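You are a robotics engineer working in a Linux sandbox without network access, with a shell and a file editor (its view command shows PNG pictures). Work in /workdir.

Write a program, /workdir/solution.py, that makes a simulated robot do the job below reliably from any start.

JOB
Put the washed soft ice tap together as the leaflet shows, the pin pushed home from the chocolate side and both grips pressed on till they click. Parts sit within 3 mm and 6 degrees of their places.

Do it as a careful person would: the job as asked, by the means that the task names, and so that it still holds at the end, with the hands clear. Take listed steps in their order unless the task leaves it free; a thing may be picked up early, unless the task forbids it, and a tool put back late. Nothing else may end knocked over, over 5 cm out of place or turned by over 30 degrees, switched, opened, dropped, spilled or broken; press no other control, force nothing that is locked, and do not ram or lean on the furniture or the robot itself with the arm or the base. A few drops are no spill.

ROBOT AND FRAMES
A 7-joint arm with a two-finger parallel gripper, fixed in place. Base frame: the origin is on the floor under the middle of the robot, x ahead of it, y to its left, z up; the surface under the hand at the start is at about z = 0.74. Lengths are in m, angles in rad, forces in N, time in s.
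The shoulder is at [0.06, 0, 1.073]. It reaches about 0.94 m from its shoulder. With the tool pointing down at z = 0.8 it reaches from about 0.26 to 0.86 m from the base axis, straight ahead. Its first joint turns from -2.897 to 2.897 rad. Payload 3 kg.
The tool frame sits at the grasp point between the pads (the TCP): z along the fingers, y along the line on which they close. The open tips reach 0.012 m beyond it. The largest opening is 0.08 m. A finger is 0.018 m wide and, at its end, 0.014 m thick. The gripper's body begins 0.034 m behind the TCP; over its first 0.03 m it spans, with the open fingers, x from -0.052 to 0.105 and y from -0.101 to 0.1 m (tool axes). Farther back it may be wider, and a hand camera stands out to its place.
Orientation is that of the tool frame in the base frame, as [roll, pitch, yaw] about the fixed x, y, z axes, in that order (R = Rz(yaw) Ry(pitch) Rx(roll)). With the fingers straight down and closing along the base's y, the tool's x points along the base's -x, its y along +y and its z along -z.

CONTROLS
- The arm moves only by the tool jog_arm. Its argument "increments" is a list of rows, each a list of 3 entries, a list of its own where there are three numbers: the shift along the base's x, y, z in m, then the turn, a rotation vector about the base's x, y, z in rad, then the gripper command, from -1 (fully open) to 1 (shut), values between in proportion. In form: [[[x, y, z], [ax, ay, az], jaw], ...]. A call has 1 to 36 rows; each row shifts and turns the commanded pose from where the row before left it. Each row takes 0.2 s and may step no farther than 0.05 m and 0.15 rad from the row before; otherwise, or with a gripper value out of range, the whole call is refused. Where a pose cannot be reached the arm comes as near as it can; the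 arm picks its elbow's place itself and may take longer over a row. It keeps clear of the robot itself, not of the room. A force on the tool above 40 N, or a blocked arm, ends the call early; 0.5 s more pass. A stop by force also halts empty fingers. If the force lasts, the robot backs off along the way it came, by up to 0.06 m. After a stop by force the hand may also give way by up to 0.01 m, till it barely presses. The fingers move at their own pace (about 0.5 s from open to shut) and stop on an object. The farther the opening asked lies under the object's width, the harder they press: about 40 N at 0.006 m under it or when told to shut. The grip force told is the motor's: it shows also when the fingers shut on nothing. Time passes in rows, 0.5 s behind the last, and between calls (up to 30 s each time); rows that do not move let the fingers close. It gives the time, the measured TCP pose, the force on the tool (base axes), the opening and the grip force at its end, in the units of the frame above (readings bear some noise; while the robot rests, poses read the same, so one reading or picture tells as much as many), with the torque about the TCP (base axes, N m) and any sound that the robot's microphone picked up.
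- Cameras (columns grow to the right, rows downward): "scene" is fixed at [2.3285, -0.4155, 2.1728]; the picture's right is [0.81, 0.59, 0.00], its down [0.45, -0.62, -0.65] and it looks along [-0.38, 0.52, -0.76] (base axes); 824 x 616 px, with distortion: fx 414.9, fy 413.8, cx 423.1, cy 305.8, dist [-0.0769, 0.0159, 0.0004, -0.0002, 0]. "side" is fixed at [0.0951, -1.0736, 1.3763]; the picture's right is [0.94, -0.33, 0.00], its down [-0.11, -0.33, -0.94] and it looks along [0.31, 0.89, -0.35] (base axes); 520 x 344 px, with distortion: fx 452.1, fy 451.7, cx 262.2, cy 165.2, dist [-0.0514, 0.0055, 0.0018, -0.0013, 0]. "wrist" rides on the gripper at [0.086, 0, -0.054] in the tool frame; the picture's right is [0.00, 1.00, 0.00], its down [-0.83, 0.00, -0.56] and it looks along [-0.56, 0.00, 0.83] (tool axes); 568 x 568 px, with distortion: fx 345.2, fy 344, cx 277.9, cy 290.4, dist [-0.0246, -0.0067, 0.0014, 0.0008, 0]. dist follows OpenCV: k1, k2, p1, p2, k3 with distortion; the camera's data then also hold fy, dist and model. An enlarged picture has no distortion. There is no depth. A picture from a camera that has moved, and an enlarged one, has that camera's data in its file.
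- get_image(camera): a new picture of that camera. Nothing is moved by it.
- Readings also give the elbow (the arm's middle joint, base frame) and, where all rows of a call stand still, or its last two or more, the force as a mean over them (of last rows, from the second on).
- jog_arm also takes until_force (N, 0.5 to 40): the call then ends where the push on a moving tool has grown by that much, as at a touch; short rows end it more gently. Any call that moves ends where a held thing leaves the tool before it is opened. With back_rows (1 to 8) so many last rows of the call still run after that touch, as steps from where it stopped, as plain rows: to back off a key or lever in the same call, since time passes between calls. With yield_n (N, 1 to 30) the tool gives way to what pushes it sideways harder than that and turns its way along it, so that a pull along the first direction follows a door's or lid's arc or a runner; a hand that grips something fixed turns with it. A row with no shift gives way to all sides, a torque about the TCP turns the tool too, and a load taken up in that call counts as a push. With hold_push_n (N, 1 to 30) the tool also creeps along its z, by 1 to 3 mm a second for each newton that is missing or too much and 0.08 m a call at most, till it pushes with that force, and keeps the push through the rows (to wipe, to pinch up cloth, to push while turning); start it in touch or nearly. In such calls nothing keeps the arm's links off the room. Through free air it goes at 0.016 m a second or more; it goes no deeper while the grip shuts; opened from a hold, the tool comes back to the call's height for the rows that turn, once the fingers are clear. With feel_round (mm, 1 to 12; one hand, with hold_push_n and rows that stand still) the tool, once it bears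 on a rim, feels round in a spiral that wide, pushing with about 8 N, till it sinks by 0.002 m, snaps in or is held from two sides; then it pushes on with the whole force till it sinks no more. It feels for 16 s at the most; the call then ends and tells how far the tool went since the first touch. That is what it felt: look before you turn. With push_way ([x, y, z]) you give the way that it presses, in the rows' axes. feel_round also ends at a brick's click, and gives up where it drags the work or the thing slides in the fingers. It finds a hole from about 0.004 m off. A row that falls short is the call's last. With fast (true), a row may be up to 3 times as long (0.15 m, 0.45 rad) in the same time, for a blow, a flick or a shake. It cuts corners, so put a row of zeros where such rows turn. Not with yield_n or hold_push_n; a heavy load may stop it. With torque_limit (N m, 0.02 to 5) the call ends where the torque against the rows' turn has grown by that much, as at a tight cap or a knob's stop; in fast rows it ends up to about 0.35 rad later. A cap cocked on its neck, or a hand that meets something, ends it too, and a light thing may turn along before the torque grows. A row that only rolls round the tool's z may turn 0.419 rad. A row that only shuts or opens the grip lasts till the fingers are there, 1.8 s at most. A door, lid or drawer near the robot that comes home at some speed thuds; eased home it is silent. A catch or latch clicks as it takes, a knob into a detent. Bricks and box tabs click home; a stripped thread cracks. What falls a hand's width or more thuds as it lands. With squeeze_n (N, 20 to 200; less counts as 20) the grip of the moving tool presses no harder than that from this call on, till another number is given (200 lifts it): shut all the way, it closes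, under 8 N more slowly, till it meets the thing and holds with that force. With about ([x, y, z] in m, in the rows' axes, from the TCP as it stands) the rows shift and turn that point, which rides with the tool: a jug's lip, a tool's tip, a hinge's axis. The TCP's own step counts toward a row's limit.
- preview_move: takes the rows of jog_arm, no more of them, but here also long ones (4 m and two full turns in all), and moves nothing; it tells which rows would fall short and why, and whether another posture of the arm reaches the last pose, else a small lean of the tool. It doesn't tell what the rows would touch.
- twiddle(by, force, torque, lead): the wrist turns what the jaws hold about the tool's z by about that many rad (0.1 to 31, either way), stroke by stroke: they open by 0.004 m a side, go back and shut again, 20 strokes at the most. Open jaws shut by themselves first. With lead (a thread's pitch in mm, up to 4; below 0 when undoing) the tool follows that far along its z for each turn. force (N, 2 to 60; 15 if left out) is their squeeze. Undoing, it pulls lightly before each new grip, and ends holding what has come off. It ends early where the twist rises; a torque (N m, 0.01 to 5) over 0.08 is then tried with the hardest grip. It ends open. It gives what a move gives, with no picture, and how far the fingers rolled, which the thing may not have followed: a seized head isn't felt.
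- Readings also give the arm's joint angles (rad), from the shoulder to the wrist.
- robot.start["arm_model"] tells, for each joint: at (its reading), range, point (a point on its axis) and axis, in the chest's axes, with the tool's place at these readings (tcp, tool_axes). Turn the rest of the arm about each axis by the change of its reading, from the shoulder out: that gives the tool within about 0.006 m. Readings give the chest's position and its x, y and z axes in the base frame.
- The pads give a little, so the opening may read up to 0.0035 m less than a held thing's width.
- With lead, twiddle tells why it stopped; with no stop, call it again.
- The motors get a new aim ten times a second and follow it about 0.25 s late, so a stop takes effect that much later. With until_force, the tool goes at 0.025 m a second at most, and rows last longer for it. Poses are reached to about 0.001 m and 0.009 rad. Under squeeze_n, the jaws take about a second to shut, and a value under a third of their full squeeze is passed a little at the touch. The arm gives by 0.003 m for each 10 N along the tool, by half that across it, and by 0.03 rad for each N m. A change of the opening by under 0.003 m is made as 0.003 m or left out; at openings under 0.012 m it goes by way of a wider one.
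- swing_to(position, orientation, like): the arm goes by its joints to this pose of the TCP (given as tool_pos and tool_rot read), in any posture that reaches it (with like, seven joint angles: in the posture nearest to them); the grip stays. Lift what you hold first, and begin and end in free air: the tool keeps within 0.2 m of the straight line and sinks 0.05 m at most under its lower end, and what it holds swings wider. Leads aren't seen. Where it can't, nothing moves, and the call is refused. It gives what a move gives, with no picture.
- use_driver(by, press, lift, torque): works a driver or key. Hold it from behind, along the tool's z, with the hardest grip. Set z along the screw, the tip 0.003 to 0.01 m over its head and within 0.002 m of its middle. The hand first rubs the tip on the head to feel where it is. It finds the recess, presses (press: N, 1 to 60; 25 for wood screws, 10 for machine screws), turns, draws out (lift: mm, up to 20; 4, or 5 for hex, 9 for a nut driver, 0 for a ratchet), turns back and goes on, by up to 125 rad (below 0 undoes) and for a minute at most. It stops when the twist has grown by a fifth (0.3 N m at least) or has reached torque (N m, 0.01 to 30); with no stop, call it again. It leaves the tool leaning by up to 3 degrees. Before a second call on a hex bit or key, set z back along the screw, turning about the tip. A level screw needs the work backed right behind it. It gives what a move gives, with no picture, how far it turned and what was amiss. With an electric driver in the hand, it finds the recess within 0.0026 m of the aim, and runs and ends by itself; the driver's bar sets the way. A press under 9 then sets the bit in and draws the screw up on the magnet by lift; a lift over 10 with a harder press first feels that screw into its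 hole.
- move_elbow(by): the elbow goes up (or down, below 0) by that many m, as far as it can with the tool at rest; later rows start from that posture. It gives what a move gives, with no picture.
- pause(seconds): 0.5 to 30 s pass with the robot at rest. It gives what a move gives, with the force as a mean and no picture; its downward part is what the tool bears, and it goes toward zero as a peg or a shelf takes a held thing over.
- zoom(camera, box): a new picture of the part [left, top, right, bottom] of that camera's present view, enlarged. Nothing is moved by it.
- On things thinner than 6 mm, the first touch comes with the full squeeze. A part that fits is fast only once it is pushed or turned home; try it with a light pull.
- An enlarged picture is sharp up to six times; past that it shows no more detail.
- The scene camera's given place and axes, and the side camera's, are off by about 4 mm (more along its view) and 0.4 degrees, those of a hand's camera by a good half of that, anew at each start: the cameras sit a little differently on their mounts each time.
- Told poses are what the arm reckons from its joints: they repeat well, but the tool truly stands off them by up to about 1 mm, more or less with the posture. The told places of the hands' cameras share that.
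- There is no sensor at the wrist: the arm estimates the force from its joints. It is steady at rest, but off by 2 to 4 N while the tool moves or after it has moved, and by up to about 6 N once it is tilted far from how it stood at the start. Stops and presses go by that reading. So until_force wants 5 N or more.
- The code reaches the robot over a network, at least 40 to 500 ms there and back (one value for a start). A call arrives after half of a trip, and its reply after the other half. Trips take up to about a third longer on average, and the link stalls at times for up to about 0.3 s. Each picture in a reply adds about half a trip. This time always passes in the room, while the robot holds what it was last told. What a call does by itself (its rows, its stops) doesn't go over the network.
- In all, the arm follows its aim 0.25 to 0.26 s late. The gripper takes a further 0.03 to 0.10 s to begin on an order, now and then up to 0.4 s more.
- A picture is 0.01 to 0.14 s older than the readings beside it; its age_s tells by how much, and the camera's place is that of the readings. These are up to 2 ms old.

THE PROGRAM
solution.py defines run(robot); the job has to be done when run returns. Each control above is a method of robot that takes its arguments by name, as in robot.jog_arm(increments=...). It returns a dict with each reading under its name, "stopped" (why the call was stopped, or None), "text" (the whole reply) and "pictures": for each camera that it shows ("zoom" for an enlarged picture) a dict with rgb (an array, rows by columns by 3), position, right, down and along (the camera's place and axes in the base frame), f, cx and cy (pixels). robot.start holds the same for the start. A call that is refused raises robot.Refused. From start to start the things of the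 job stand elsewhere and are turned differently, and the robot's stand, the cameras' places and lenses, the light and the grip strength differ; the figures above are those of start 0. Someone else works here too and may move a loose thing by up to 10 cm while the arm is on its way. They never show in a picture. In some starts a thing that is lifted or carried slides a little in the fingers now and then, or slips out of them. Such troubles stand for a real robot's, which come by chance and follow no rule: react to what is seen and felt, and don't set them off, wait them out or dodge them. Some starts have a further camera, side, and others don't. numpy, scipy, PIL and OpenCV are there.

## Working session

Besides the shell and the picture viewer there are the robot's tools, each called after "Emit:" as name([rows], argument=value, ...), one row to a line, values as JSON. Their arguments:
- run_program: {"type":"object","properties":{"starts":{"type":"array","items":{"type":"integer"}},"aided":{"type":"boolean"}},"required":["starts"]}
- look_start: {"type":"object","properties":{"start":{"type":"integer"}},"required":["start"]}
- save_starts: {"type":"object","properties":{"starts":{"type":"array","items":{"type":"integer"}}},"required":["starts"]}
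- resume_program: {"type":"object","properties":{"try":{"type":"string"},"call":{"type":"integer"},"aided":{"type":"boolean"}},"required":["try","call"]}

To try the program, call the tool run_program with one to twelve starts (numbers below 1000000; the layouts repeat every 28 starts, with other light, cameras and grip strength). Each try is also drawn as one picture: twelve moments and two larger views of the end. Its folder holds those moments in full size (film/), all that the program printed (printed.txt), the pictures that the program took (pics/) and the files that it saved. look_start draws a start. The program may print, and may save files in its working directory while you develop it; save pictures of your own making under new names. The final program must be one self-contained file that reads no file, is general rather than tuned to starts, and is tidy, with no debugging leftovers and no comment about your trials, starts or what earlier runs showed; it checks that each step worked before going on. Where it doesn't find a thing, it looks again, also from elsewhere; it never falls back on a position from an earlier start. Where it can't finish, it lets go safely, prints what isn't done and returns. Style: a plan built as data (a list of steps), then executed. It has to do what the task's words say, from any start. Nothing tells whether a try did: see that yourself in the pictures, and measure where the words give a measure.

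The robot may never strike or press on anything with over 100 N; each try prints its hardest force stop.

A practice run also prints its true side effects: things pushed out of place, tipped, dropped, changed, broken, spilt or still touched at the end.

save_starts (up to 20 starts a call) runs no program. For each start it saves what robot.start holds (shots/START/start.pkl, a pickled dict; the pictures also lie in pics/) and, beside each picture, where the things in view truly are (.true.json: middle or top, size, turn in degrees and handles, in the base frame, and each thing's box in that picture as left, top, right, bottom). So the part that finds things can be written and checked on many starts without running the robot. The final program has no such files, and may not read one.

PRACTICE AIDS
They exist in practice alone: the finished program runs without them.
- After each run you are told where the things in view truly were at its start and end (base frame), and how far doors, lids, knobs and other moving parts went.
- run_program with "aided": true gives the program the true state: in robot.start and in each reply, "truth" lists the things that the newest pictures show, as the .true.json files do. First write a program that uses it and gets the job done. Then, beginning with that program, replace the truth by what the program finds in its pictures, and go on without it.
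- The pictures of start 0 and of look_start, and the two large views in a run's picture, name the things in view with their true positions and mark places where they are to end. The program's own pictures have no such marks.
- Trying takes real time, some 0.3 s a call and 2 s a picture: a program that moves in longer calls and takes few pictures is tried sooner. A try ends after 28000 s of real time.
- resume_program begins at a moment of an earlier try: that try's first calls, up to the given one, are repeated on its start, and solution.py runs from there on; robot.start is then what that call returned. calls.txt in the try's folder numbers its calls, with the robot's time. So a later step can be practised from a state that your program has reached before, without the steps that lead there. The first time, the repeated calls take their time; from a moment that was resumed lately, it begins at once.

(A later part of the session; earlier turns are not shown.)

```bash
cd /workdir && cat src/a_geom.py src/b_model.py src/c_parts.py
```

```text
import itertools
from contextlib import suppress
from dataclasses import dataclass, replace
from functools import cached_property, lru_cache

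import cv2
import numpy as np
from scipy import ndimage
from scipy.spatial import ConvexHull, cKDTree
from scipy.spatial.transform import Rotation

# ---------------------------------------------------------------- geometry

MM = 0.001
X, Y, Z = np.eye(3)


def unit(v):
    v = np.asarray(v, float)
    return v / np.maximum(np.linalg.norm(v, axis=-1, keepdims=True), 1e-12)


def turn(vector):
    return Rotation.from_rotvec(vector).as_matrix()


def turn_vector(matrix):
    return Rotation.from_matrix(matrix).as_rotvec()


def cross_matrix(vector):
    return np.cross(np.eye(3), vector)


def angle(a, b):
    return np.arccos(np.clip(np.sum(unit(a) * unit(b), -1), -1, 1))


def pose(rotation=np.eye(3), place=(0, 0, 0)):
    matrix = np.eye(4)
    matrix[:3, :3], matrix[:3, 3] = rotation, place
    return matrix


def shift(vector):
    return pose(place=vector)


def spin(axis, degrees):
    return pose(turn(np.asarray(axis) * np.radians(degrees)))


def inverse(matrix):
    return np.linalg.inv(matrix)


def apply(matrix, points):
    return np.asarray(points) @ matrix[:3, :3].T + matrix[:3, 3]


def apply_each(matrices, points):
    """The points as each of the poses carries them."""
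    return points @ matrices[:, :3, :3].transpose(0, 2, 1) + matrices[:, None, :3, 3]


def frame(z, y, place):
    """The pose with this z axis whose y axis comes nearest to the given one."""
    z = unit(z)
    x = unit(np.cross(y, z))
    return pose(np.column_stack([x, np.cross(z, x), z]), place)


def heading(radians):
    return np.array([np.cos(radians), np.sin(radians), 0.0])


def nudge(matrix, step):
    """Shift a pose by step[:3] and turn it about its own origin by step[3:], in the outer axes."""
    return pose(turn(step[3:]) @ matrix[:3, :3], matrix[:3, 3] + step[:3])


def difference(to, start):
    """The step with which nudge takes start to the other pose."""
    return np.r_[to[:3, 3] - start[:3, 3], turn_vector(to[:3, :3] @ start[:3, :3].T)]


def between(start, end, count):
    """So many evenly spaced poses after start, up to end."""
    step = difference(end, start)
    return [nudge(start, step * k / count) for k in range(1, count + 1)]


class Kinematics:
    """Forward and inverse kinematics of the arm, for many postures at once."""

    REST = np.array([0.0, 0.0, 0.0, 2.0, 0.0, 1.1, -0.8])

    def __init__(self, start):
        model = start["arm_model"]
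        chest = pose(np.array(start["chest axes"]).T, start["chest position"])
        self.zero = np.array(model["at"])
        self.low, self.high = np.array(model["range"]).T
        self.points = apply(chest, model["point"])
        self.axes = unit(np.array(model["axis"]) @ chest[:3, :3].T)
        axes = np.array(model["tool_axes"])
        self.tool = chest @ frame(axes[2], axes[1], model["tcp"])
        self.shoulder = self.points[1]
        self.cross = [cross_matrix(axis) for axis in self.axes]

    def forward(self, joints):
        """Tool poses, and for each joint a point on its axis and the axis."""
        change = np.atleast_2d(joints) - self.zero
        count = len(change)
        rotation, place = np.tile(np.eye(3), (count, 1, 1)), np.zeros((count, 3))
        points, axes = np.empty((count, 7, 3)), np.empty((count, 7, 3))
        for j, cross in enumerate(self.cross):
            points[:, j], axes[:, j] = rotation @ self.points[j] + place, rotation @ self.axes[j]
            by = change[:, j, None, None]
            rotation = rotation @ (np.eye(3) + np.sin(by) * cross + (1 - np.cos(by)) * (cross @ cross))
            place = points[:, j] - rotation @ self.points[j]
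        tools = np.tile(np.eye(4), (count, 1, 1))
        tools[:, :3, :3] = rotation @ self.tool[:3, :3]
        tools[:, :3, 3] = rotation @ self.tool[:3, 3] + place
        return tools, points, axes

    def margin(self, joints):
        """How far the postures keep from the joints' ends and from a stretched elbow, in rad."""
        ends = np.minimum(joints - self.low, self.high - joints).min(-1)
        return np.minimum(ends, joints[..., 3] - 0.5)

    def solve(self, targets, seeds, settle=0.0, rounds=30):
        """Postures near the seeds that reach the targets; settle draws them away from the joints' ends."""
        targets, joints = np.asarray(targets), np.array(seeds, float)
        middle, half = (self.high + self.low) / 2, (self.high - self.low) / 2
        for k in range(rounds + 1):
            tools, points, axes = self.forward(joints)
            twist = turn_vector(targets[:, :3, :3] @ tools[:, :3, :3].transpose(0, 2, 1))
            error = np.concatenate([targets[:, :3, 3] - tools[:, :3, 3], 0.3 * twist], 1)
            if k == rounds:
                return joints, np.linalg.norm(error, axis=1) < 0.5 * MM
            jacobian = np.concatenate([np.cross(axes, tools[:, None, :3, 3] - points), 0.3 * axes], 2)
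            wish = -((joints - middle) / half) ** 7 * 3
            wish[:, 2] -= 0.5 * joints[:, 2]
            wish = np.clip(wish, -0.6, 0.6) * (settle if k < rounds - 8 else 0.0)
            error -= np.einsum("nji,nj->ni", jacobian, wish)
            normal = jacobian.transpose(0, 2, 1) @ jacobian + 2e-4 * np.eye(6)
            step = (jacobian @ np.linalg.solve(normal, error[..., None]))[..., 0] + wish
            step *= np.minimum(1, 0.5 / np.abs(step).max(1, keepdims=True).clip(1e-9))
            joints = np.clip(joints + step, self.low + 0.01, self.high - 0.01)

    def postures(self, targets):
        """For each target the handiest elbow-up posture, and its margin (below 0: out of reach)."""
        targets = np.asarray(targets)
        wrist = targets[:, :3, 3] - 0.2 * targets[:, :3, 2] - self.shoulder
        bearing = np.arctan2(wrist[:, 1], wrist[:, 0])
        best, best_margin = np.zeros((len(targets), 7)), np.full(len(targets), -1.0)
        for wrist_roll, wrist_bend in ((0.0, 1.1), (1.3, 1.0), (-1.3, 1.0)):
            todo = np.flatnonzero(best_margin < 0.25)
            if not len(todo):
                break
            seeds = np.tile(self.REST, (len(todo), 1))
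            seeds[:, 0], seeds[:, 4], seeds[:, 5] = bearing[todo], wrist_roll, wrist_bend
            tools = self.forward(seeds)[0]
            wanted = targets[todo, :3, 0]
            seeds[:, 6] += np.arctan2(np.sum(wanted * tools[:, :3, 1], 1), np.sum(wanted * tools[:, :3, 0], 1))
            seeds[:, 6] = seeds[:, 6].clip(self.low[6] + 0.2, self.high[6] - 0.2)
            joints, reached = self.solve(targets[todo], seeds, settle=0.5)
            margin = np.where(reached & (np.abs(joints[:, 2]) < 1.3), self.margin(joints), -1.0)
            better = margin > best_margin[todo] + 0.03
            best[todo[better]], best_margin[todo[better]] = joints[better], margin[better]
        return best, best_margin


# ---------------------------------------------------------------- shapes

WHITE, STEEL, YELLOW, BROWN, BLACK, RED, BLUE, WOOD, PAPER, PLAIN = range(10)


class Solid:
    """A convex piece of one colour: its corners, its bounding planes and points along its edges."""

    def __init__(self, points, colour):
        points = np.asarray(points, float) * MM
        hull = ConvexHull(points)
        self.colour = colour
        self.corners = points[hull.vertices]
        self.triangles, self.normals = points[hull.simplices], hull.equations[:, :3]
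        self.planes = hull.equations[np.unique(hull.equations.round(5), axis=0, return_index=True)[1]]
        self.middle = (self.corners.min(0) + self.corners.max(0)) / 2
        self.radius = np.linalg.norm(self.corners - self.middle, axis=1).max()
        spacing = np.clip(self.radius / 20, 1.0 * MM, 4 * MM)
        edges = []
        for face, neighbours in enumerate(hull.neighbors):
            for corner, other in enumerate(neighbours):
                first, second = self.normals[[face, other]]
                if other > face and first @ second < 0.9999:
                    a, b = points[np.delete(hull.simplices[face], corner)]
                    kind = CREASE if first @ second < 0.8 else SMOOTH
                    edges.append(edge_samples(a, b, first, second, kind, colour, spacing))
        self.edges = np.vstack(edges)

    def surface(self, spacing):
        """Evenly strewn points on the faces, as rows of place, normal and colour."""
        a, b, c = self.triangles.transpose(1, 0, 2)
        areas = np.cumsum(np.linalg.norm(np.cross(b - a, c - a), axis=1) / 2)
        k = np.arange(int(areas[-1] / spacing ** 2)) + 0.5
        face = np.searchsorted(areas, k * spacing ** 2)
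        u, v = (k * 0.7548777) % 1, (k * 0.5698403) % 1
        u, v = np.where(u + v > 1, 1 - u, u)[:, None], np.where(u + v > 1, 1 - v, v)[:, None]
        points = a[face] + u * (b - a)[face] + v * (c - a)[face]
        return np.column_stack([points, self.normals[face], np.full(len(k), self.colour)])

    def hides(self, eye, points):
        """Which of the points lie behind this piece or inside it, seen from the eye."""
        rays, way = points - eye, self.middle - eye
        near = way @ way - (rays @ way) ** 2 / np.sum(rays * rays, 1) < self.radius ** 2
        hidden = np.zeros(len(points), bool)
        if near.any():
            slope = rays[near] @ self.planes[:, :3].T
            slope[np.abs(slope) < 1e-12] = 1e-12
            cut = -(self.planes[:, :3] @ eye + self.planes[:, 3] + 0.08 * MM) / slope
            enter, leave = np.where(slope < 0, cut, 0).max(1), np.where(slope > 0, cut, 1).min(1)
            hidden[near] = np.maximum(enter, 0) < np.minimum(leave, 1)
        return hidden

    def distance(self, points):
        """A lower bound of the points' distance from the piece; below 0 inside it."""
        return (points @ self.planes[:, :3].T + self.planes[:, 3]).max(-1)


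SMOOTH, CREASE, PAINTED = range(3)


def edge_samples(a, b, first, second, kind, colour, spacing=1.2 * MM):
    """Rows of a point on an edge, its way, the two faces' normals, its kind and its colour.

    For a painted line the second normal is the way out of the paint.
    """
    count = max(1, round(np.linalg.norm(b - a) / spacing))
    points = a + np.outer((np.arange(count) + 0.5) / count, b - a)
    return np.hstack([points, np.tile(np.r_[unit(b - a), first, second, kind, colour], (count, 1))])


def ring(radius, height, sides=40):
    t = np.arange(sides) * 2 * np.pi / sides
    return np.column_stack([radius * np.cos(t), radius * np.sin(t), np.full(sides, float(height))])


def along_x(points):
    return np.asarray(points)[:, [2, 0, 1]]


def lathe(profile, sides=40):
    """The points of a body turned about z, from (radius, height) pairs."""
    return np.vstack([ring(radius, height, sides) for radius, height in profile])


def box(xs, ys, zs):
    return np.array(list(itertools.product(xs, ys, zs)), float)


def rounded_box(xs, ys, zs, radius):
    inner = box(*[(low + radius, high - radius) for low, high in (xs, ys, zs)])
    ball = lathe([(np.cos(t), np.sin(t)) for t in np.radians([-90, -60, -30, 0, 30, 60, 90])], 12)
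    return (inner[:, None] + radius * ball).reshape(-1, 3)


def mark(outline, colour, normal=None, out=None):
    """The border of a patch on a flat face with this normal, or of a band round a barrel that ends this way."""
    outline = np.asarray(outline, float) * MM
    rows = []
    for a, b in zip(outline, np.roll(outline, -1, 0)):
        radial = unit((a + b) / 2 - outline.mean(0))
        rows.append(edge_samples(a, b, *((radial, out) if normal is None else (normal, radial)), PAINTED, colour))
    return np.vstack(rows)


class Shape:
    """A thing's model: convex pieces, the lines that a camera sees on them, and points on their skin.

    Patches recolour the skin inside them; rough pieces only hide things and stand in the way.
    """

    def __init__(self, solids, marks=(), patches=(), rough=(), spacing=2.5, dots=220):
        self.solids = [*solids, *rough]
        self.corners = np.vstack([solid.corners for solid in self.solids])
        self.middle = (self.corners.min(0) + self.corners.max(0)) / 2
        self.radius = np.linalg.norm(self.corners - self.middle, axis=1).max()
        self.edges = np.vstack([*(solid.edges[self.bare(solid, solid.edges)] for solid in solids), *marks])
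        skins = [solid.surface(spacing * MM) for solid in self.solids]
        skin = np.vstack([skin[self.bare(solid, skin)] for solid, skin in zip(self.solids, skins)])
        for patch in patches:
            skin[patch.distance(skin[:, :3]) < 0, 6] = patch.colour
        self.dots = skin[np.linspace(0, len(skin) - 1, dots).astype(int)]
        self.mean_outline = len(skin) * (spacing * MM) ** 2 / 4
        creases = [solid.edges[solid.edges[:, 12] == CREASE, :3] for solid in self.solids]
        cloud = np.vstack([*creases, skin[:, :3]])
        self.cloud = cloud[np.unique((cloud / (1.4 * spacing * MM)).round(), axis=0, return_index=True)[1]]

    def bare(self, solid, rows):
        """Which of a piece's points lie in no other piece."""
        outside = [other.distance(rows[:, :3]) > 0.05 * MM for other in self.solids if other is not solid]
        return np.all(outside, 0) if outside else np.ones(len(rows), bool)

    def distance(self, points):
        return np.min([solid.distance(points) for solid in self.solids], 0)

    def hides(self, at, eye, points):
        local = inverse(at)
        eye, points = apply(local, eye), apply(local, points)
        return np.any([solid.hides(eye, points) for solid in self.solids], 0)

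    def shown(self, at, eye, points, blockers):
        free = ~self.hides(at, eye, points)
        for shape, place in blockers:
            free[free] = ~shape.hides(place, eye, points[free])
        return free

    def lines(self, at, eye, blockers=()):
        """The edge points that show from the eye: places, ways, the way out of their colour, that colour."""
        sight = unit(apply(inverse(at), eye) - self.edges[:, :3])
        first, second = np.sum(self.edges[:, 6:9] * sight, 1), np.sum(self.edges[:, 9:12] * sight, 1)
        kind = self.edges[:, 12]
        painted = (kind == PAINTED) & (first > 0.25)
        outline = (kind != PAINTED) & (first * second < 0)
        shows = painted | outline | ((kind == CREASE) & (np.minimum(first, second) > 0.15))
        shows[shows] = self.shown(at, eye, apply(at, self.edges[shows, :3]), blockers)
        edges = self.edges[shows]
        out = edges[:, 9:12] * (painted | outline)[shows, None] + edges[:, 6:9] * outline[shows, None]
        return apply(at, edges[:, :3]), edges[:, 3:6] @ at[:3, :3].T, out @ at[:3, :3].T, edges[:, 13].astype(int)


# ---------------------------------------------------------------- the things on the table (sizes in mm)

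PLATE_TOP, DECK, BORE_FLOOR = 12.5, 98, 48
PIVOT_Y, PIVOT_Z = -21.5, 109.1
BORE_X, BORE_Y = 28, 12.5
BLOCK_HALF = 52
BOARD_TOP = 10
STEM_TOP = 57


def valve_shape():
    """Origin under the foot, z toward the head."""
    return Shape([Solid(lathe([(9.5, 0), (12, 3), (12, 49.7)]), WHITE),
                  Solid(lathe([(5, 48), (5, 68)], 24), WHITE),
                  Solid(lathe([(12, 66), (12, 77), (11, 78)]), WHITE)],
                 [mark(ring(12.05, height), RED, out=way * Z)
                  for height, way in ((8.2, -1), (10.3, 1), (36.2, -1), (38.3, 1))])


def lever_shape(colour):
    """Origin in the hub, x along the pin, y toward the fork, z along the stem."""
    prong = ((5.6, 27), (9, 27), (9, 43), (7.7, 43), (5.6, 38))
    return Shape([Solid(along_x(lathe([(11, -9), (11, 9)])), colour),
                  Solid(rounded_box((-7, 7), (-6, 6), (5, STEM_TOP), 1.7), colour),
                  Solid(box((-9, 9), (5, 28.3), (-10.8, 0)), colour),
                  *[Solid([(side * x, y, z) for x, y in prong for z in (-10.8, 0)], colour) for side in (-1, 1)],
                  Solid(lathe([(3.5, 55), (3.5, 64.8), (2.4, 67)], 24), STEEL)],
                 [mark(along_x(ring(4.9, side * 9)), PLAIN, side * X) for side in (-1, 1)])


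def pin_shape():
    """Origin under the head, z toward the tip."""
    return Shape([Solid(lathe([(8, -20), (9, -19), (9, -1), (8, 0)]), RED),
                  Solid(lathe([(3, -1), (3, 102), (1.2, 109)], 24), STEEL)], spacing=2)


def grip_shape():
    """Origin in the mouth of the hole, z toward the dome."""
    return Shape([Solid(lathe([(10.4, 0), (11.8, 11.7), (12.3, 18.5), (11, 25), (3.6, 27.6)]), BLACK)],
                 [mark(ring(5.3, 0), PLAIN, -Z)], spacing=2)


def block_shape():
    """Origin under the plate's middle, x toward the chocolate side, y toward the back."""
    front = -37.5
    solids = [Solid(box((-BLOCK_HALF, BLOCK_HALF), (front, 35.4), (38.6, DECK)), WHITE)]
    marks, patches = [], []
    pivot = np.array([0, PIVOT_Y, PIVOT_Z])
    for low, high in ((-BLOCK_HALF, -37.7), (-18.3, 18.3), (37.7, BLOCK_HALF)):
        solids.append(Solid(along_x(lathe([(11, low), (11, high)])) + pivot, WHITE))
        solids.append(Solid(box((low, high), (PIVOT_Y - 8.8, PIVOT_Y + 8.8), (DECK - 0.1, PIVOT_Z - 6)), WHITE))
        marks += [mark(along_x(ring(4.85, x)) + pivot, PLAIN, way) for x, way in ((low, -X), (high, X))]
    for side, colour in ((-1, YELLOW), (1, BROWN)):
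        bore = np.array([side * BORE_X, BORE_Y, DECK])
        marks.append(mark(ring(12.4, 0) + bore, PLAIN, Z))
        patches.append(Solid(lathe([(12.4, -1), (12.4, 1)], 16) + bore, BLACK))
        label = [(side * x, front, z) for x, z in ((5, 61.8), (49, 61.8), (49, 84), (5, 84))]
        marks.append(mark(label, colour, -Y))
        patches.append(Solid(box((side * 5, side * 49), (front - 1, front + 1), (61.8, 84)), colour))
    solids.append(Solid(box((-35.8, 35.8), (35.4, 47), (PLATE_TOP, 91.9)), STEEL))
    return Shape(solids, marks, patches, [Solid(box((-85, 85), (-65, 65), (0, PLATE_TOP)), STEEL)],
                 spacing=4, dots=900)


def valve_board_shape():
    seats = [Solid(lathe([(17, 5), (17, 22)], 24) + (x, 35, 0), BLUE) for x in (-35, 35)]
    pegs = [Solid(lathe([(3, 5), (3, 15)], 8) + (x, -35, 0), BLUE) for x in (-35, 35)]
    return Shape([Solid(box((-75, 75), (-75, 75), (0, BOARD_TOP)), BLUE), *seats, *pegs],
                 [mark(ring(12.7, 22) + (x, 35, 0), PLAIN, Z) for x in (-35, 35)], spacing=5, dots=700)


def lever_board_shape():
    cradles = [Solid(box((x - 4, x + 4), (-62, -28), (5, 24)), BLUE) for x in (-35, 43)]
    return Shape([Solid(box((-85, 85), (-75, 75), (0, BOARD_TOP)), BLUE), *cradles], spacing=5, dots=700)


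def leaflet_shape():
    """Origin under the middle of the stand, whose printed face looks along -y."""
    return Shape([Solid([(x, y, z) for x in (-210, 210) for y, z in ((-96.5, 0), (96.5, 0), (38, 265))], PAPER)],
                 spacing=9, dots=900)


def finger_pieces(side, opening, grown=0.0):
    """One finger in the tool's frame: the tip with the pad, and the shank that leans outward from it."""
    def piece(sections):
        return [(x * (half + grown), side * (opening / 2 / MM + y), z)
                for z, half, inner, outer in sections for x in (-1, 1) for y in (inner - grown, outer + grown)]
    return [piece([(11.5 + grown, 9, 0, 14), (-8 - grown, 9.5, 0, 15)]),
            piece([(-8, 9.5, 3, 15), (-24, 10.5, 11, 26), (-40, 10.5, 2, 26)])]


@lru_cache(maxsize=None)
def fingers_shape(opening):
    """What the hand's camera sees of the hand, a little enlarged."""
    pieces = [piece for side in (-1, 1) for piece in finger_pieces(side, opening, 0.8)]
    pieces.append(box((-21, 21), (-102, 102), (-60, -33)))
    return Shape([Solid(piece, PLAIN) for piece in pieces], spacing=20)


@dataclass(frozen=True, eq=False)
class Kind:
    """A sort of thing: its model, the colour that it is found by, and whether it is turned about its z."""
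    name: str
    shape: Shape
    colour: int
    turned: bool = False

    @property
    def anchor(self):
        """The middle of its own colour."""
        return self.shape.dots[self.shape.dots[:, 6] == self.colour, :3].mean(0)


@dataclass(eq=False)
class Thing:
    kind: Kind
    at: np.ndarray

    @property
    def middle(self):
        return apply(self.at, self.kind.shape.middle)


LEAFLET = Kind("leaflet", leaflet_shape(), PAPER)
BLOCK = Kind("tap block", block_shape(), WHITE)
LEVER_BOARD = Kind("lever board", lever_board_shape(), BLUE)
VALVE_BOARD = Kind("valve board", valve_board_shape(), BLUE)
VALVE = Kind("valve", valve_shape(), WHITE, turned=True)
VANILLA = Kind("vanilla lever", lever_shape(YELLOW), YELLOW)
CHOCOLATE = Kind("chocolate lever", lever_shape(BROWN), BROWN)
PIN = Kind("pin", pin_shape(), RED, turned=True)
GRIP = Kind("grip", grip_shape(), BLACK, turned=True)
```

```bash
cd /workdir && cat src/d_fit.py src/d_search.py src/d_spot.py
```

```text
# ---------------------------------------------------------------- pictures and model fitting


class View:
    """A picture without distortion, with the camera's pose as told and as calibrated."""

    def __init__(self, picture, correction=np.eye(4), tint=(0.2, 0.33)):
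        self.rgb = np.ascontiguousarray(picture["rgb"])
        self.f, self.centre = picture["f"], np.array([picture["cx"], picture["cy"]])
        if "dist" in picture:
            lens = np.array([[self.f, 0, self.centre[0]], [0, picture["fy"], self.centre[1]], [0, 0, 1]])
            ideal = np.array([[self.f, 0, self.centre[0]], [0, self.f, self.centre[1]], [0, 0, 1]])
            maps = cv2.initUndistortRectifyMap(lens, np.array(picture["dist"], float), None, ideal,
                                               self.rgb.shape[1::-1], cv2.CV_32FC1)
            self.rgb = cv2.remap(self.rgb, *maps, cv2.INTER_LINEAR, borderMode=cv2.BORDER_REPLICATE)
        self.told = frame(picture["along"], picture["down"], picture["position"])
        self.pose = self.told @ correction
        self.size = np.array(self.rgb.shape[1::-1])
        self.blockers = []
        self.tint = tint
        self.smooth = {}

    @property
    def eye(self):
        return self.pose[:3, 3]

    def depth(self, points):
        return (points - self.eye) @ self.pose[:3, 2]

    def project(self, points):
        local = (np.asarray(points) - self.eye) @ self.pose[:3, :3]
        return self.centre + self.f * local[..., :2] / np.maximum(local[..., 2:], 1e-3)

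    def contains(self, pixels, border=2):
        return np.all((pixels >= border) & (pixels <= self.size - 1 - border), -1)

    def rays(self, pixels):
        flat = (np.asarray(pixels) - self.centre) / self.f
        return np.concatenate([flat, np.ones_like(flat[..., :1])], -1) @ self.pose[:3, :3].T

    def on_level(self, pixels, height):
        rays = self.rays(pixels)
        return self.eye + rays * ((height - self.eye[2]) / np.minimum(rays[..., 2:], -1e-3))

    def tones(self, blur):
        """The picture on a scale that shows edges in the dark as well, smoothed."""
        blur = max(0.8, round(blur * 2) / 2)
        if blur not in self.smooth:
            self.smooth[blur] = cv2.GaussianBlur(np.log(self.rgb.astype(np.float32) + 25), (0, 0), blur)
        return self.smooth[blur]

    @cached_property
    def hues(self):
        """Per pixel: red over green, green over blue, and brightness against the whole picture, as logs."""
        red, green, blue = np.log(cv2.GaussianBlur(self.rgb.astype(np.float32), (0, 0), 0.8) + 4).transpose(2, 0, 1)
        return red - green, green - blue, green - np.percentile(green, 65)

    @cached_property
    def colours(self):
        """For each colour, how well each pixel has it, from 0 to 1. Hues count from that of the table."""
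        warm, rich, light = self.hues[0] - self.tint[0], self.hues[1] - self.tint[1], self.hues[2]
        maps = np.zeros((PLAIN + 1, *light.shape), np.float32)
        maps[BLUE] = ramp(warm, -0.28, -0.42) * ramp(rich, -0.25, -0.4)
        maps[RED] = ramp(warm, 0.65, 0.95) * ramp(light + warm, -1.0, -0.6)
        maps[YELLOW] = ramp(rich - 2.5 * np.maximum(warm, 0), 0.15, 0.35) * ramp(warm, -0.35, -0.2) * ramp(light, -1.6, -1.1)
        maps[BROWN] = ramp(warm - 0.25 * np.maximum(rich, 0), 0.1, 0.22) * ramp(light, -0.2, -0.5) * (1 - maps[RED])
        maps[BLACK] = ramp(light + 0.5 * maps[BLUE], -0.55, -0.9) * ramp(warm, 0.4, 0.2)
        maps[BLACK] *= 1 - ramp(warm, -0.4, -0.6) * ramp(rich, -0.25, -0.1)
        pale = ramp(rich + warm, -0.12, -0.24) * (1 - maps[BLUE]) * ramp(warm, -0.6, -0.45)
        maps[WHITE] = np.maximum(pale * ramp(light, -1.1, -0.7), maps[RED])
        maps[STEEL] = np.maximum(pale, 0.5 * maps[BLACK])
        maps[PAPER] = cv2.medianBlur(pale.astype(np.float32), 5)
        maps[WOOD] = ramp(np.abs(warm), 0.11, 0.07) * ramp(np.abs(rich), 0.18, 0.12) * ramp(light, -0.55, -0.4)
        return maps

    def cover(self, solids, at, grown):
        """The pixels that these pieces cover, with a border of so many m."""
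        covered = np.zeros(self.size[::-1], np.uint8)
        for solid in solids:
            corners = apply(at, solid.corners)
            depth = self.depth(corners) - 0.01
            ahead, behind = corners[depth > 0, None], corners[depth <= 0]
            if len(ahead):
                cuts = ahead + (behind - ahead) * (depth[depth > 0, None] / (depth[depth > 0, None] - depth[depth <= 0]))[..., None]
                outline = cv2.convexHull(self.project(np.vstack([ahead[:, 0], *cuts])).clip(-3e4, 3e4).astype(np.int32))
                cv2.fillConvexPoly(covered, outline, 1)
                border = int(min(2 * grown * self.f / max(depth.mean(), 0.03), 100))
                cv2.polylines(covered, [outline], True, 1, border + 1)
        return covered > 0


def ramp(values, none, full):
    return np.clip((values - none) / (full - none), 0, 1)


def sample(image, pixels):
    pixels = pixels.astype(np.float32)
    return cv2.remap(image, pixels[..., 0], pixels[..., 1], cv2.INTER_LINEAR, borderMode=cv2.BORDER_REPLICATE)


@dataclass
class Match:
    """Model edge points in one view, and how far across the edge the picture has each, in m."""
    points: np.ndarray
    across: np.ndarray
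    offset: np.ndarray
    weight: np.ndarray


def match_edges(view, shape, at, reach, blockers=()):
    """Search the picture for the model's edges, so far to either side of them."""
    points, ways, out, colours = shape.lines(at, view.eye, [*view.blockers, *blockers])
    pixels = view.project(points)
    tangent = view.project(points + 0.1 * MM * ways) - pixels
    scale = view.f / np.maximum(view.depth(points), 0.01)
    keep = view.contains(pixels, 4) & (np.linalg.norm(tangent, axis=1) > 0.03 * MM * scale)
    if keep.sum() < 8:
        return None
    points, pixels, tangent, scale = points[keep], pixels[keep], unit(tangent[keep]), scale[keep]
    out, colours = view.project(points + 0.1 * MM * out[keep]) - pixels, colours[keep]
    normal = tangent[:, ::-1] * (1, -1)
    normal *= np.where(np.sum(normal * out, 1) < 0, -1, 1)[:, None]
    span = max(reach * np.median(scale), 3.0)
    stride = max(span / 14, 0.7)
    steps = np.arange(-int(span / stride) - 2, int(span / stride) + 3) * stride
    image = view.tones(0.8 * stride)
    line = pixels[:, None] + steps[:, None] * normal[:, None]
    side = max(1.5, 0.35 * MM * np.median(scale))
    profile = sum(sample(image, line + k * side * tangent[:, None]) for k in (-1, 0, 1)) / 3
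    slope = np.linalg.norm(profile[:, 2:] - profile[:, :-2], axis=2)
    before, here, after, steps = slope[:, :-2], slope[:, 1:-1], slope[:, 2:], steps[2:-2]
    peaks = (here >= before) & (here > after)
    merit = peaks * np.sqrt(np.minimum(here, 0.5)) * np.exp(-0.5 * (steps / (0.7 * span)) ** 2)
    beside = max(0.7 * MM * np.median(scale), 2.0) * normal[:, None]
    for colour in set(colours) - {PLAIN}:
        rows = (colours == colour) & out.any(1)
        if rows.any():
            inner, outer = (sample(view.colours[colour], line[rows, 2:-2] + k * beside[rows]) for k in (-1, 1))
            merit[rows] *= 0.35 + np.maximum(inner - outer, -0.25)
    pick = np.arange(len(points)), merit.argmax(1)
    bend = np.minimum(before[pick] - 2 * here[pick] + after[pick], -1e-6)
    found = steps[pick[1]] + stride * np.clip(0.5 * (before[pick] - after[pick]) / bend, -0.5, 0.5)
    weight = peaks[pick] * np.clip((here[pick] - 0.015) / 0.06, 0, 1)
    slant = np.sum(normal * (pixels - view.centre), 1) / view.f
    across = np.column_stack([normal, -slant]) @ view.pose[:3, :3].T
    return Match(points, across, found / scale, weight)


def robust(residual, width):
    return np.clip(1 - (residual / width) ** 2, 0, 1) ** 2


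def motion_rows(match, about):
    """How the matched points' offsets change as the thing shifts and turns about a point."""
    return np.hstack([match.across, np.cross(match.points - about, match.across)])


def spring(places=(10, 10, 10), degrees=(20, 20, 20), axes=np.eye(3)):
    """The stiffness that stands for a pose known within so many mm and degrees, along the given axes."""
    both = np.kron(np.eye(2), axes)
    return both @ np.diag(np.r_[np.array(places) * MM, np.radians(degrees)] ** -2.0) @ both.T


FREE = spring()
ON_THE_TABLE = spring((15, 15, 0.01), (0.01, 0.01, 10))


def fit(views, shape, at, reaches, stiffness=FREE, about=None, blockers=()):
    """The pose near the given one that lays the model's edges on those of the pictures.

    The edges are sought within each of the reaches (mm) in turn; a spring holds the pose at a point.
    """
    pivot = shift(shape.middle if about is None else apply(inverse(at), about))
    first = now = at @ pivot
    for reach in np.array(reaches) * MM:
        matches = [match_edges(view, shape, now @ inverse(pivot), reach, blockers) for view in views]
        matches = [match for match in matches if match is not None]
        if not matches:
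            break
        rows = np.vstack([motion_rows(match, now[:3, 3]) for match in matches])
        offset = np.concatenate([match.offset for match in matches])
        weight = np.concatenate([match.weight * 30 / max(len(match.weight), 300) for match in matches])
        weight /= max(0.35 * reach, 0.15 * MM) ** 2
        step, pull = np.zeros(6), stiffness @ difference(first, now)
        for width in (1.5, 1.0, 0.7, 0.5):
            trust = weight * robust(offset - rows @ step, max(width * reach, 0.25 * MM))
            step = np.linalg.solve(rows.T @ (rows * trust[:, None]) + stiffness, rows.T @ (trust * offset) + pull)
        now = nudge(now, step)
    return now @ inverse(pivot)


def agreement(views, shape, at, tolerance=0.5, blockers=()):
    """The share of the model's edges that the pictures show within so many mm."""
    matches = [match_edges(view, shape, at, 2.5 * tolerance * MM, blockers) for view in views]
    hits = [match.weight * robust(match.offset, 2 * tolerance * MM) for match in matches if match is not None]
    return float(np.concatenate(hits).mean()) if hits else 0.0


def best_fit(views, shape, starts, reaches, stiffness=FREE, about=None, blockers=(), enough=1.0):
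    """Of the fits from these starts, the one that agrees best, or the first that agrees well enough; and how well."""
    best = (None, 0.0)
    for start in starts:
        at = fit(views, shape, start, reaches, stiffness, about, blockers)
        quality = agreement(views, shape, at, max(0.5, 0.6 * reaches[-1]), blockers)
        if best[0] is None or quality > best[1]:
            best = (at, quality)
        if quality > enough:
            break
    return best


def calibrate(views, shape, at):
    """An upright thing's pose and the hand camera's true place on its mount, from fits in single views; or None."""
    centred = at @ shift(shape.middle)
    normal, right = np.zeros((12, 12)), np.zeros(12)
    normal[6:, 6:] = np.diag(np.r_[[2 * MM] * 3, [0.004] * 3] ** -2.0)
    normal[3, 3] = normal[4, 4] = 0.001 ** -2
    right[3:5] = normal[3, 3] * np.cross(at[:3, 2], Z)[:2]
    used = 0
    for view in views:
        view.pose = view.told
        sideways = [view.told[:3, :2] @ (x, y) for x in (0, 5 * MM, -5 * MM) for y in (0, 5 * MM, -5 * MM)]
        seen, quality = best_fit([view], shape, [shift(step) @ at for step in sideways], (6, 4, 3, 2, 1.2, 0.7, 0.4),
                                 spring((6, 6, 6), (0.4, 0.4, 1.2)), enough=0.7)
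        if quality < 0.45:
            continue
        match = match_edges(view, shape, seen, 0.6 * MM)
        rows = motion_rows(match, centred[:3, 3])
        spread = np.linalg.inv(rows.T @ (rows * match.weight[:, None]) / (1.5 * MM) ** 2 + FREE)
        weight = np.linalg.inv(spread + np.diag(np.r_[[0.3 * MM] * 3, [0.001] * 3] ** 2))
        axes = view.told[:3, :3]
        effect = np.block([[np.eye(3), np.zeros((3, 3)), -axes, cross_matrix(centred[:3, 3] - view.eye) @ axes],
                           [np.zeros((3, 3)), np.eye(3), np.zeros((3, 3)), -axes]])
        normal += effect.T @ weight @ effect
        right += effect.T @ weight @ difference(seen @ shift(shape.middle), centred)
        used += 1
    if used < 3:
        return None
    step = np.linalg.solve(normal, right)
    return nudge(centred, step[:6]) @ shift(-shape.middle), nudge(np.eye(4), step[6:])


# ---------------------------------------------------------------- searching pictures by colour


def evidence(view, known):
    """Per colour and pixel: 1 where it shows, -2 on bare ground, 0 on the fingers, known things and the picture's rim."""
    unknown = np.ones(view.size[::-1], bool)
    for shape, at in [*view.blockers, *known]:
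        unknown &= ~view.cover(shape.solids, at, 1.5 * MM)
    unknown[[0, -1]] = unknown[:, [0, -1]] = False
    ground = np.maximum(view.colours[WOOD], view.colours[BLUE])
    return (view.colours - (1 - view.colours) * (0.4 + 1.6 * ground)) * unknown


def colour_scores(views, maps, shape, poses, near):
    """How much of its own colours the shape covers at each of the poses; about 1 at best if it is near this place."""
    points = (apply_each(poses, shape.dots[:, :3]) - near).astype(np.float32)
    normals = (shape.dots[:, 3:6] @ poses[:, :3, :3].transpose(0, 2, 1)).astype(np.float32)
    colours, total = shape.dots[:, 6].astype(int), 0
    for view, colour_map in zip(views, maps):
        sight = (view.eye - near).astype(np.float32) - points
        size = np.maximum(np.einsum("nki,nki->nk", normals, sight), 0) * np.einsum("nki,nki->nk", sight, sight) ** -1.5
        pixels = (view.project(points + near) + 0.5).clip(0, view.size - 1).astype(int)
        total += np.sum(size * colour_map[colours, pixels[..., 1], pixels[..., 0]], 1) * np.sum((view.eye - near) ** 2)
    return 4 * total / (len(colours) * len(views))


def pose_distances(shape, poses, other, turned):
    """How far a shape's points lie apart between each of the poses and another; turned shapes may spin."""
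    marks = shape.middle + shape.radius * (np.array([Z, -Z]) if turned else np.vstack([np.eye(3), -np.eye(3)]))
    return np.linalg.norm(apply_each(poses, marks) - apply(other, marks), axis=2).max(1)


def distinct(shape, poses, scores, count, turned=False, apart=0.45):
    """The indices of the best poses that differ from one another."""
    scores, chosen = scores.copy(), []
    while len(chosen) < count and scores.max() > -np.inf:
        chosen.append(scores.argmax())
        scores[pose_distances(shape, poses, poses[chosen[-1]], turned) < apart * shape.radius] = -np.inf
    return chosen


def colour_search(views, maps, shape, poses, keep):
    """Let the best of these poses slide and spin by ever smaller random steps; gives poses and scores, best first."""
    random, poses = np.random.default_rng(0), np.asarray(poses)
    sizes = np.array([0.1 * shape.radius, 0.1 * shape.radius, 0, 0, 0, 0.12])

    def stepped(parents, steps):
        moved = parents.copy()
        moved[:, :3, :3] = turn(steps[:, 3:]) @ moved[:, :3, :3]
        moved[:, :3, 3] += steps[:, :3]
        return moved

    near = np.median(poses[:, :3, 3], 0) + shape.middle
    for count, scales in ((3 * keep, (1, 1, 0.8, 0.8)), (keep, (0.8, 0.6, 0.6, 0.5, 0.4, 0.3, 0.2, 0.15)), (keep, ())):
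        scores = colour_scores(views, maps, shape, poses, near)
        chosen = distinct(shape, poses, scores, count)
        poses, scores = poses[chosen], scores[chosen]
        for scale in scales:
            steps = random.normal(size=(len(poses), 30, 6)) * sizes * scale
            children = stepped(np.repeat(poses, 30, 0), steps.reshape(-1, 6))
            best = np.argsort(-colour_scores(views, maps, shape, children, near).reshape(-1, 30))[:, :5]
            poses = stepped(poses, np.take_along_axis(steps, best[..., None], 1).mean(1))
    return poses, scores


def blobs(view, colour_map, level, thinnest):
    """Patches of a colour that are so many m thick at least: places on that level, areas in m², pixel masks."""
    scale = view.f / (view.eye[2] - level)
    size = max(2, round(thinnest * scale))
    mask = cv2.morphologyEx((colour_map > 0).astype(np.uint8), cv2.MORPH_OPEN, np.ones((size, size), np.uint8))
    count, labels, stats, centres = cv2.connectedComponentsWithStats(mask)
    places = view.on_level(centres, level)
    areas = stats[:, cv2.CC_STAT_AREA] * (view.depth(places) / view.f) ** 2
    return [(places[k], areas[k], labels == k) for k in 1 + np.argsort(-areas[1:])[:30]]


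# ---------------------------------------------------------------- searching pictures by outline

SLANTS = 8


@lru_cache(maxsize=None)
def resting_poses(shape, turned):
    """The ways a part can rest over the origin, on the table, on a board or propped on an edge."""
    yaws = [spin(Z, yaw) for yaw in np.arange(0, 360, 2.5 if shape is PIN.shape else 7.5)]
    if shape is PIN.shape:
        ways = [(spin(X, 90), yaws, [13]), (spin(X, 93), yaws, [0, BOARD_TOP])]
    elif turned:
        ways = [(np.eye(4), yaws[:1], [0, BOARD_TOP]), (spin(X, 180), yaws[:1], [0, BOARD_TOP]),
                (spin(X, 90), yaws, [0, BOARD_TOP]), (spin(X, 100), yaws, [0]), (spin(X, 80), yaws, [0])]
    else:
        ways = [(face, yaws, [0, BOARD_TOP]) for face in (np.eye(4), spin(Y, 92), spin(Y, -92), spin(X, 94))]
        ways += [(spin(heading(prop), 12) @ spin(Y, side), yaws, [0]) for side in (90, -90) for prop in (0, 1.57, 3.14, 4.71)]
    poses = []
    for face, turns, levels in ways:
        face = face @ shift(-shape.middle)
        lowest = apply(face, shape.corners)[:, 2].min()
        poses += [shift((level * MM - lowest) * Z) @ yaw @ face for yaw in turns for level in levels]
    return np.array(poses)


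@lru_cache(maxsize=None)
def outline_from(shape, sight):
    """Some evenly picked edge points and their ways, as they show from this side of a shape."""
    points, ways = shape.lines(np.eye(4), shape.middle + 0.3 * unit(sight))[:2]
    picks = np.linspace(0, len(points) - 1, 56).astype(int)
    return np.stack([points[picks], ways[picks]])


def edge_maps(view, scale):
    """For each slant, how strong an edge of that slant is near each pixel; scale is in pixels to the m."""
    stride = max(1, round(0.45 * MM * scale))
    tones = view.tones(0.8 * stride)
    right, down = (np.roll(tones, -stride, axis) - np.roll(tones, stride, axis) for axis in (1, 0))
    xx, xy, yy = (np.sum(a * b, 2) for a, b in ((right, right), (right, down), (down, down)))
    strength, slant = ramp(np.sqrt(xx + yy), 0.04, 0.22) ** 0.7, np.arctan2(2 * xy, xx - yy) / 2
    reach = 2 * round(1.2 * MM * scale) + 1
    maps = []
    for k in range(SLANTS):
        fitting = (strength * ramp(np.abs(np.cos(slant - k * np.pi / SLANTS)), 0.87, 0.97)).astype(np.float32)
        fitting = cv2.GaussianBlur(cv2.dilate(fitting, np.ones((reach, reach))), (0, 0), 0.8 * MM * scale)
        maps.append(fitting - 0.5 * cv2.blur(fitting, (4 * reach, 4 * reach)))
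    maps = np.array(maps)
    maps[:, [0, -1]] = maps[:, :, [0, -1]] = 0.15
    return maps


def outline_search(views, maps, kind, places, count):
    """The resting poses over these places, which lie near one another, whose outlines show best; and their scores."""
    centre = places.mean(0)
    poses, scores = shift(centre) @ resting_poses(kind.shape, kind.turned), 0
    for view, edges in zip(views, maps):
        sights = unit(np.einsum("nji,nj->ni", poses[:, :3, :3], view.eye - poses[:, :3, 3]))
        lines = np.array([outline_from(kind.shape, tuple(sight)) for sight in np.rint(5 * sights).astype(int)])
        points, ways = (lines @ poses[:, None, :3, :3].transpose(0, 1, 3, 2)).transpose(1, 0, 2, 3)
        points = points + poses[:, None, :3, 3]
        along = view.project(points + MM * ways) - view.project(points)
        slants = np.rint(np.arctan2(along[..., 0], -along[..., 1]) / np.pi * SLANTS).astype(np.int32) % SLANTS
        seen = ((points - view.eye) @ view.pose[:3, :3]).astype(np.float32).transpose(2, 0, 1)
        moves = ((places - centre) @ view.pose[:3, :3]).astype(np.float32)
        layers, found = slants * np.int32(edges[0].size), []
        for move in moves:
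            scale = np.float32(view.f) / np.maximum(seen[2] + move[2], 0.01)
            column, row = (((seen[k] + move[k]) * scale + np.float32(view.centre[k] + 0.5))
                           .clip(0, int(view.size[k]) - 1).astype(np.int32) for k in (0, 1))
            found.append(edges.ravel()[layers + row * np.int32(view.size[0]) + column].mean(1))
        scores = scores + np.array(found) / len(views)
    best = np.argsort(-scores, axis=None)[:count]
    place, rest = np.unravel_index(best, scores.shape)
    poses = poses[rest]
    poses[:, :3, 3] += places[place] - centre
    return poses, scores[place, rest]


def grid(middle, reach, step):
    offsets = np.arange(-int(reach / step), int(reach / step) + 1) * step
    places = np.array(list(itertools.product(offsets, offsets, [0])))
    return middle + places[np.linalg.norm(places, axis=1) <= reach]


def recognise(views, kind, place, reach, floor, known):
    """The pose of a part that lies near a place, and how well the pictures bear it out."""
    shape, place = kind.shape, np.r_[place[:2], floor]
    edges = [edge_maps(view, view.f / view.depth(place + 0.02 * Z)) for view in views]
    poses, scores = outline_search(views, edges, kind, grid(place, reach, 3 * MM), 1500)
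    scores = scores + 0.15 * colour_scores(views, [evidence(view, []) for view in views], shape, poses, place)
    poses = poses[distinct(shape, poses, scores, 10, kind.turned, 0.2)]
    return best_fit(views, shape, poses, (3, 2.2, 1.5, 1, 0.6), spring((4, 4, 2), (4, 4, 8)), blockers=known, enough=0.88)
```

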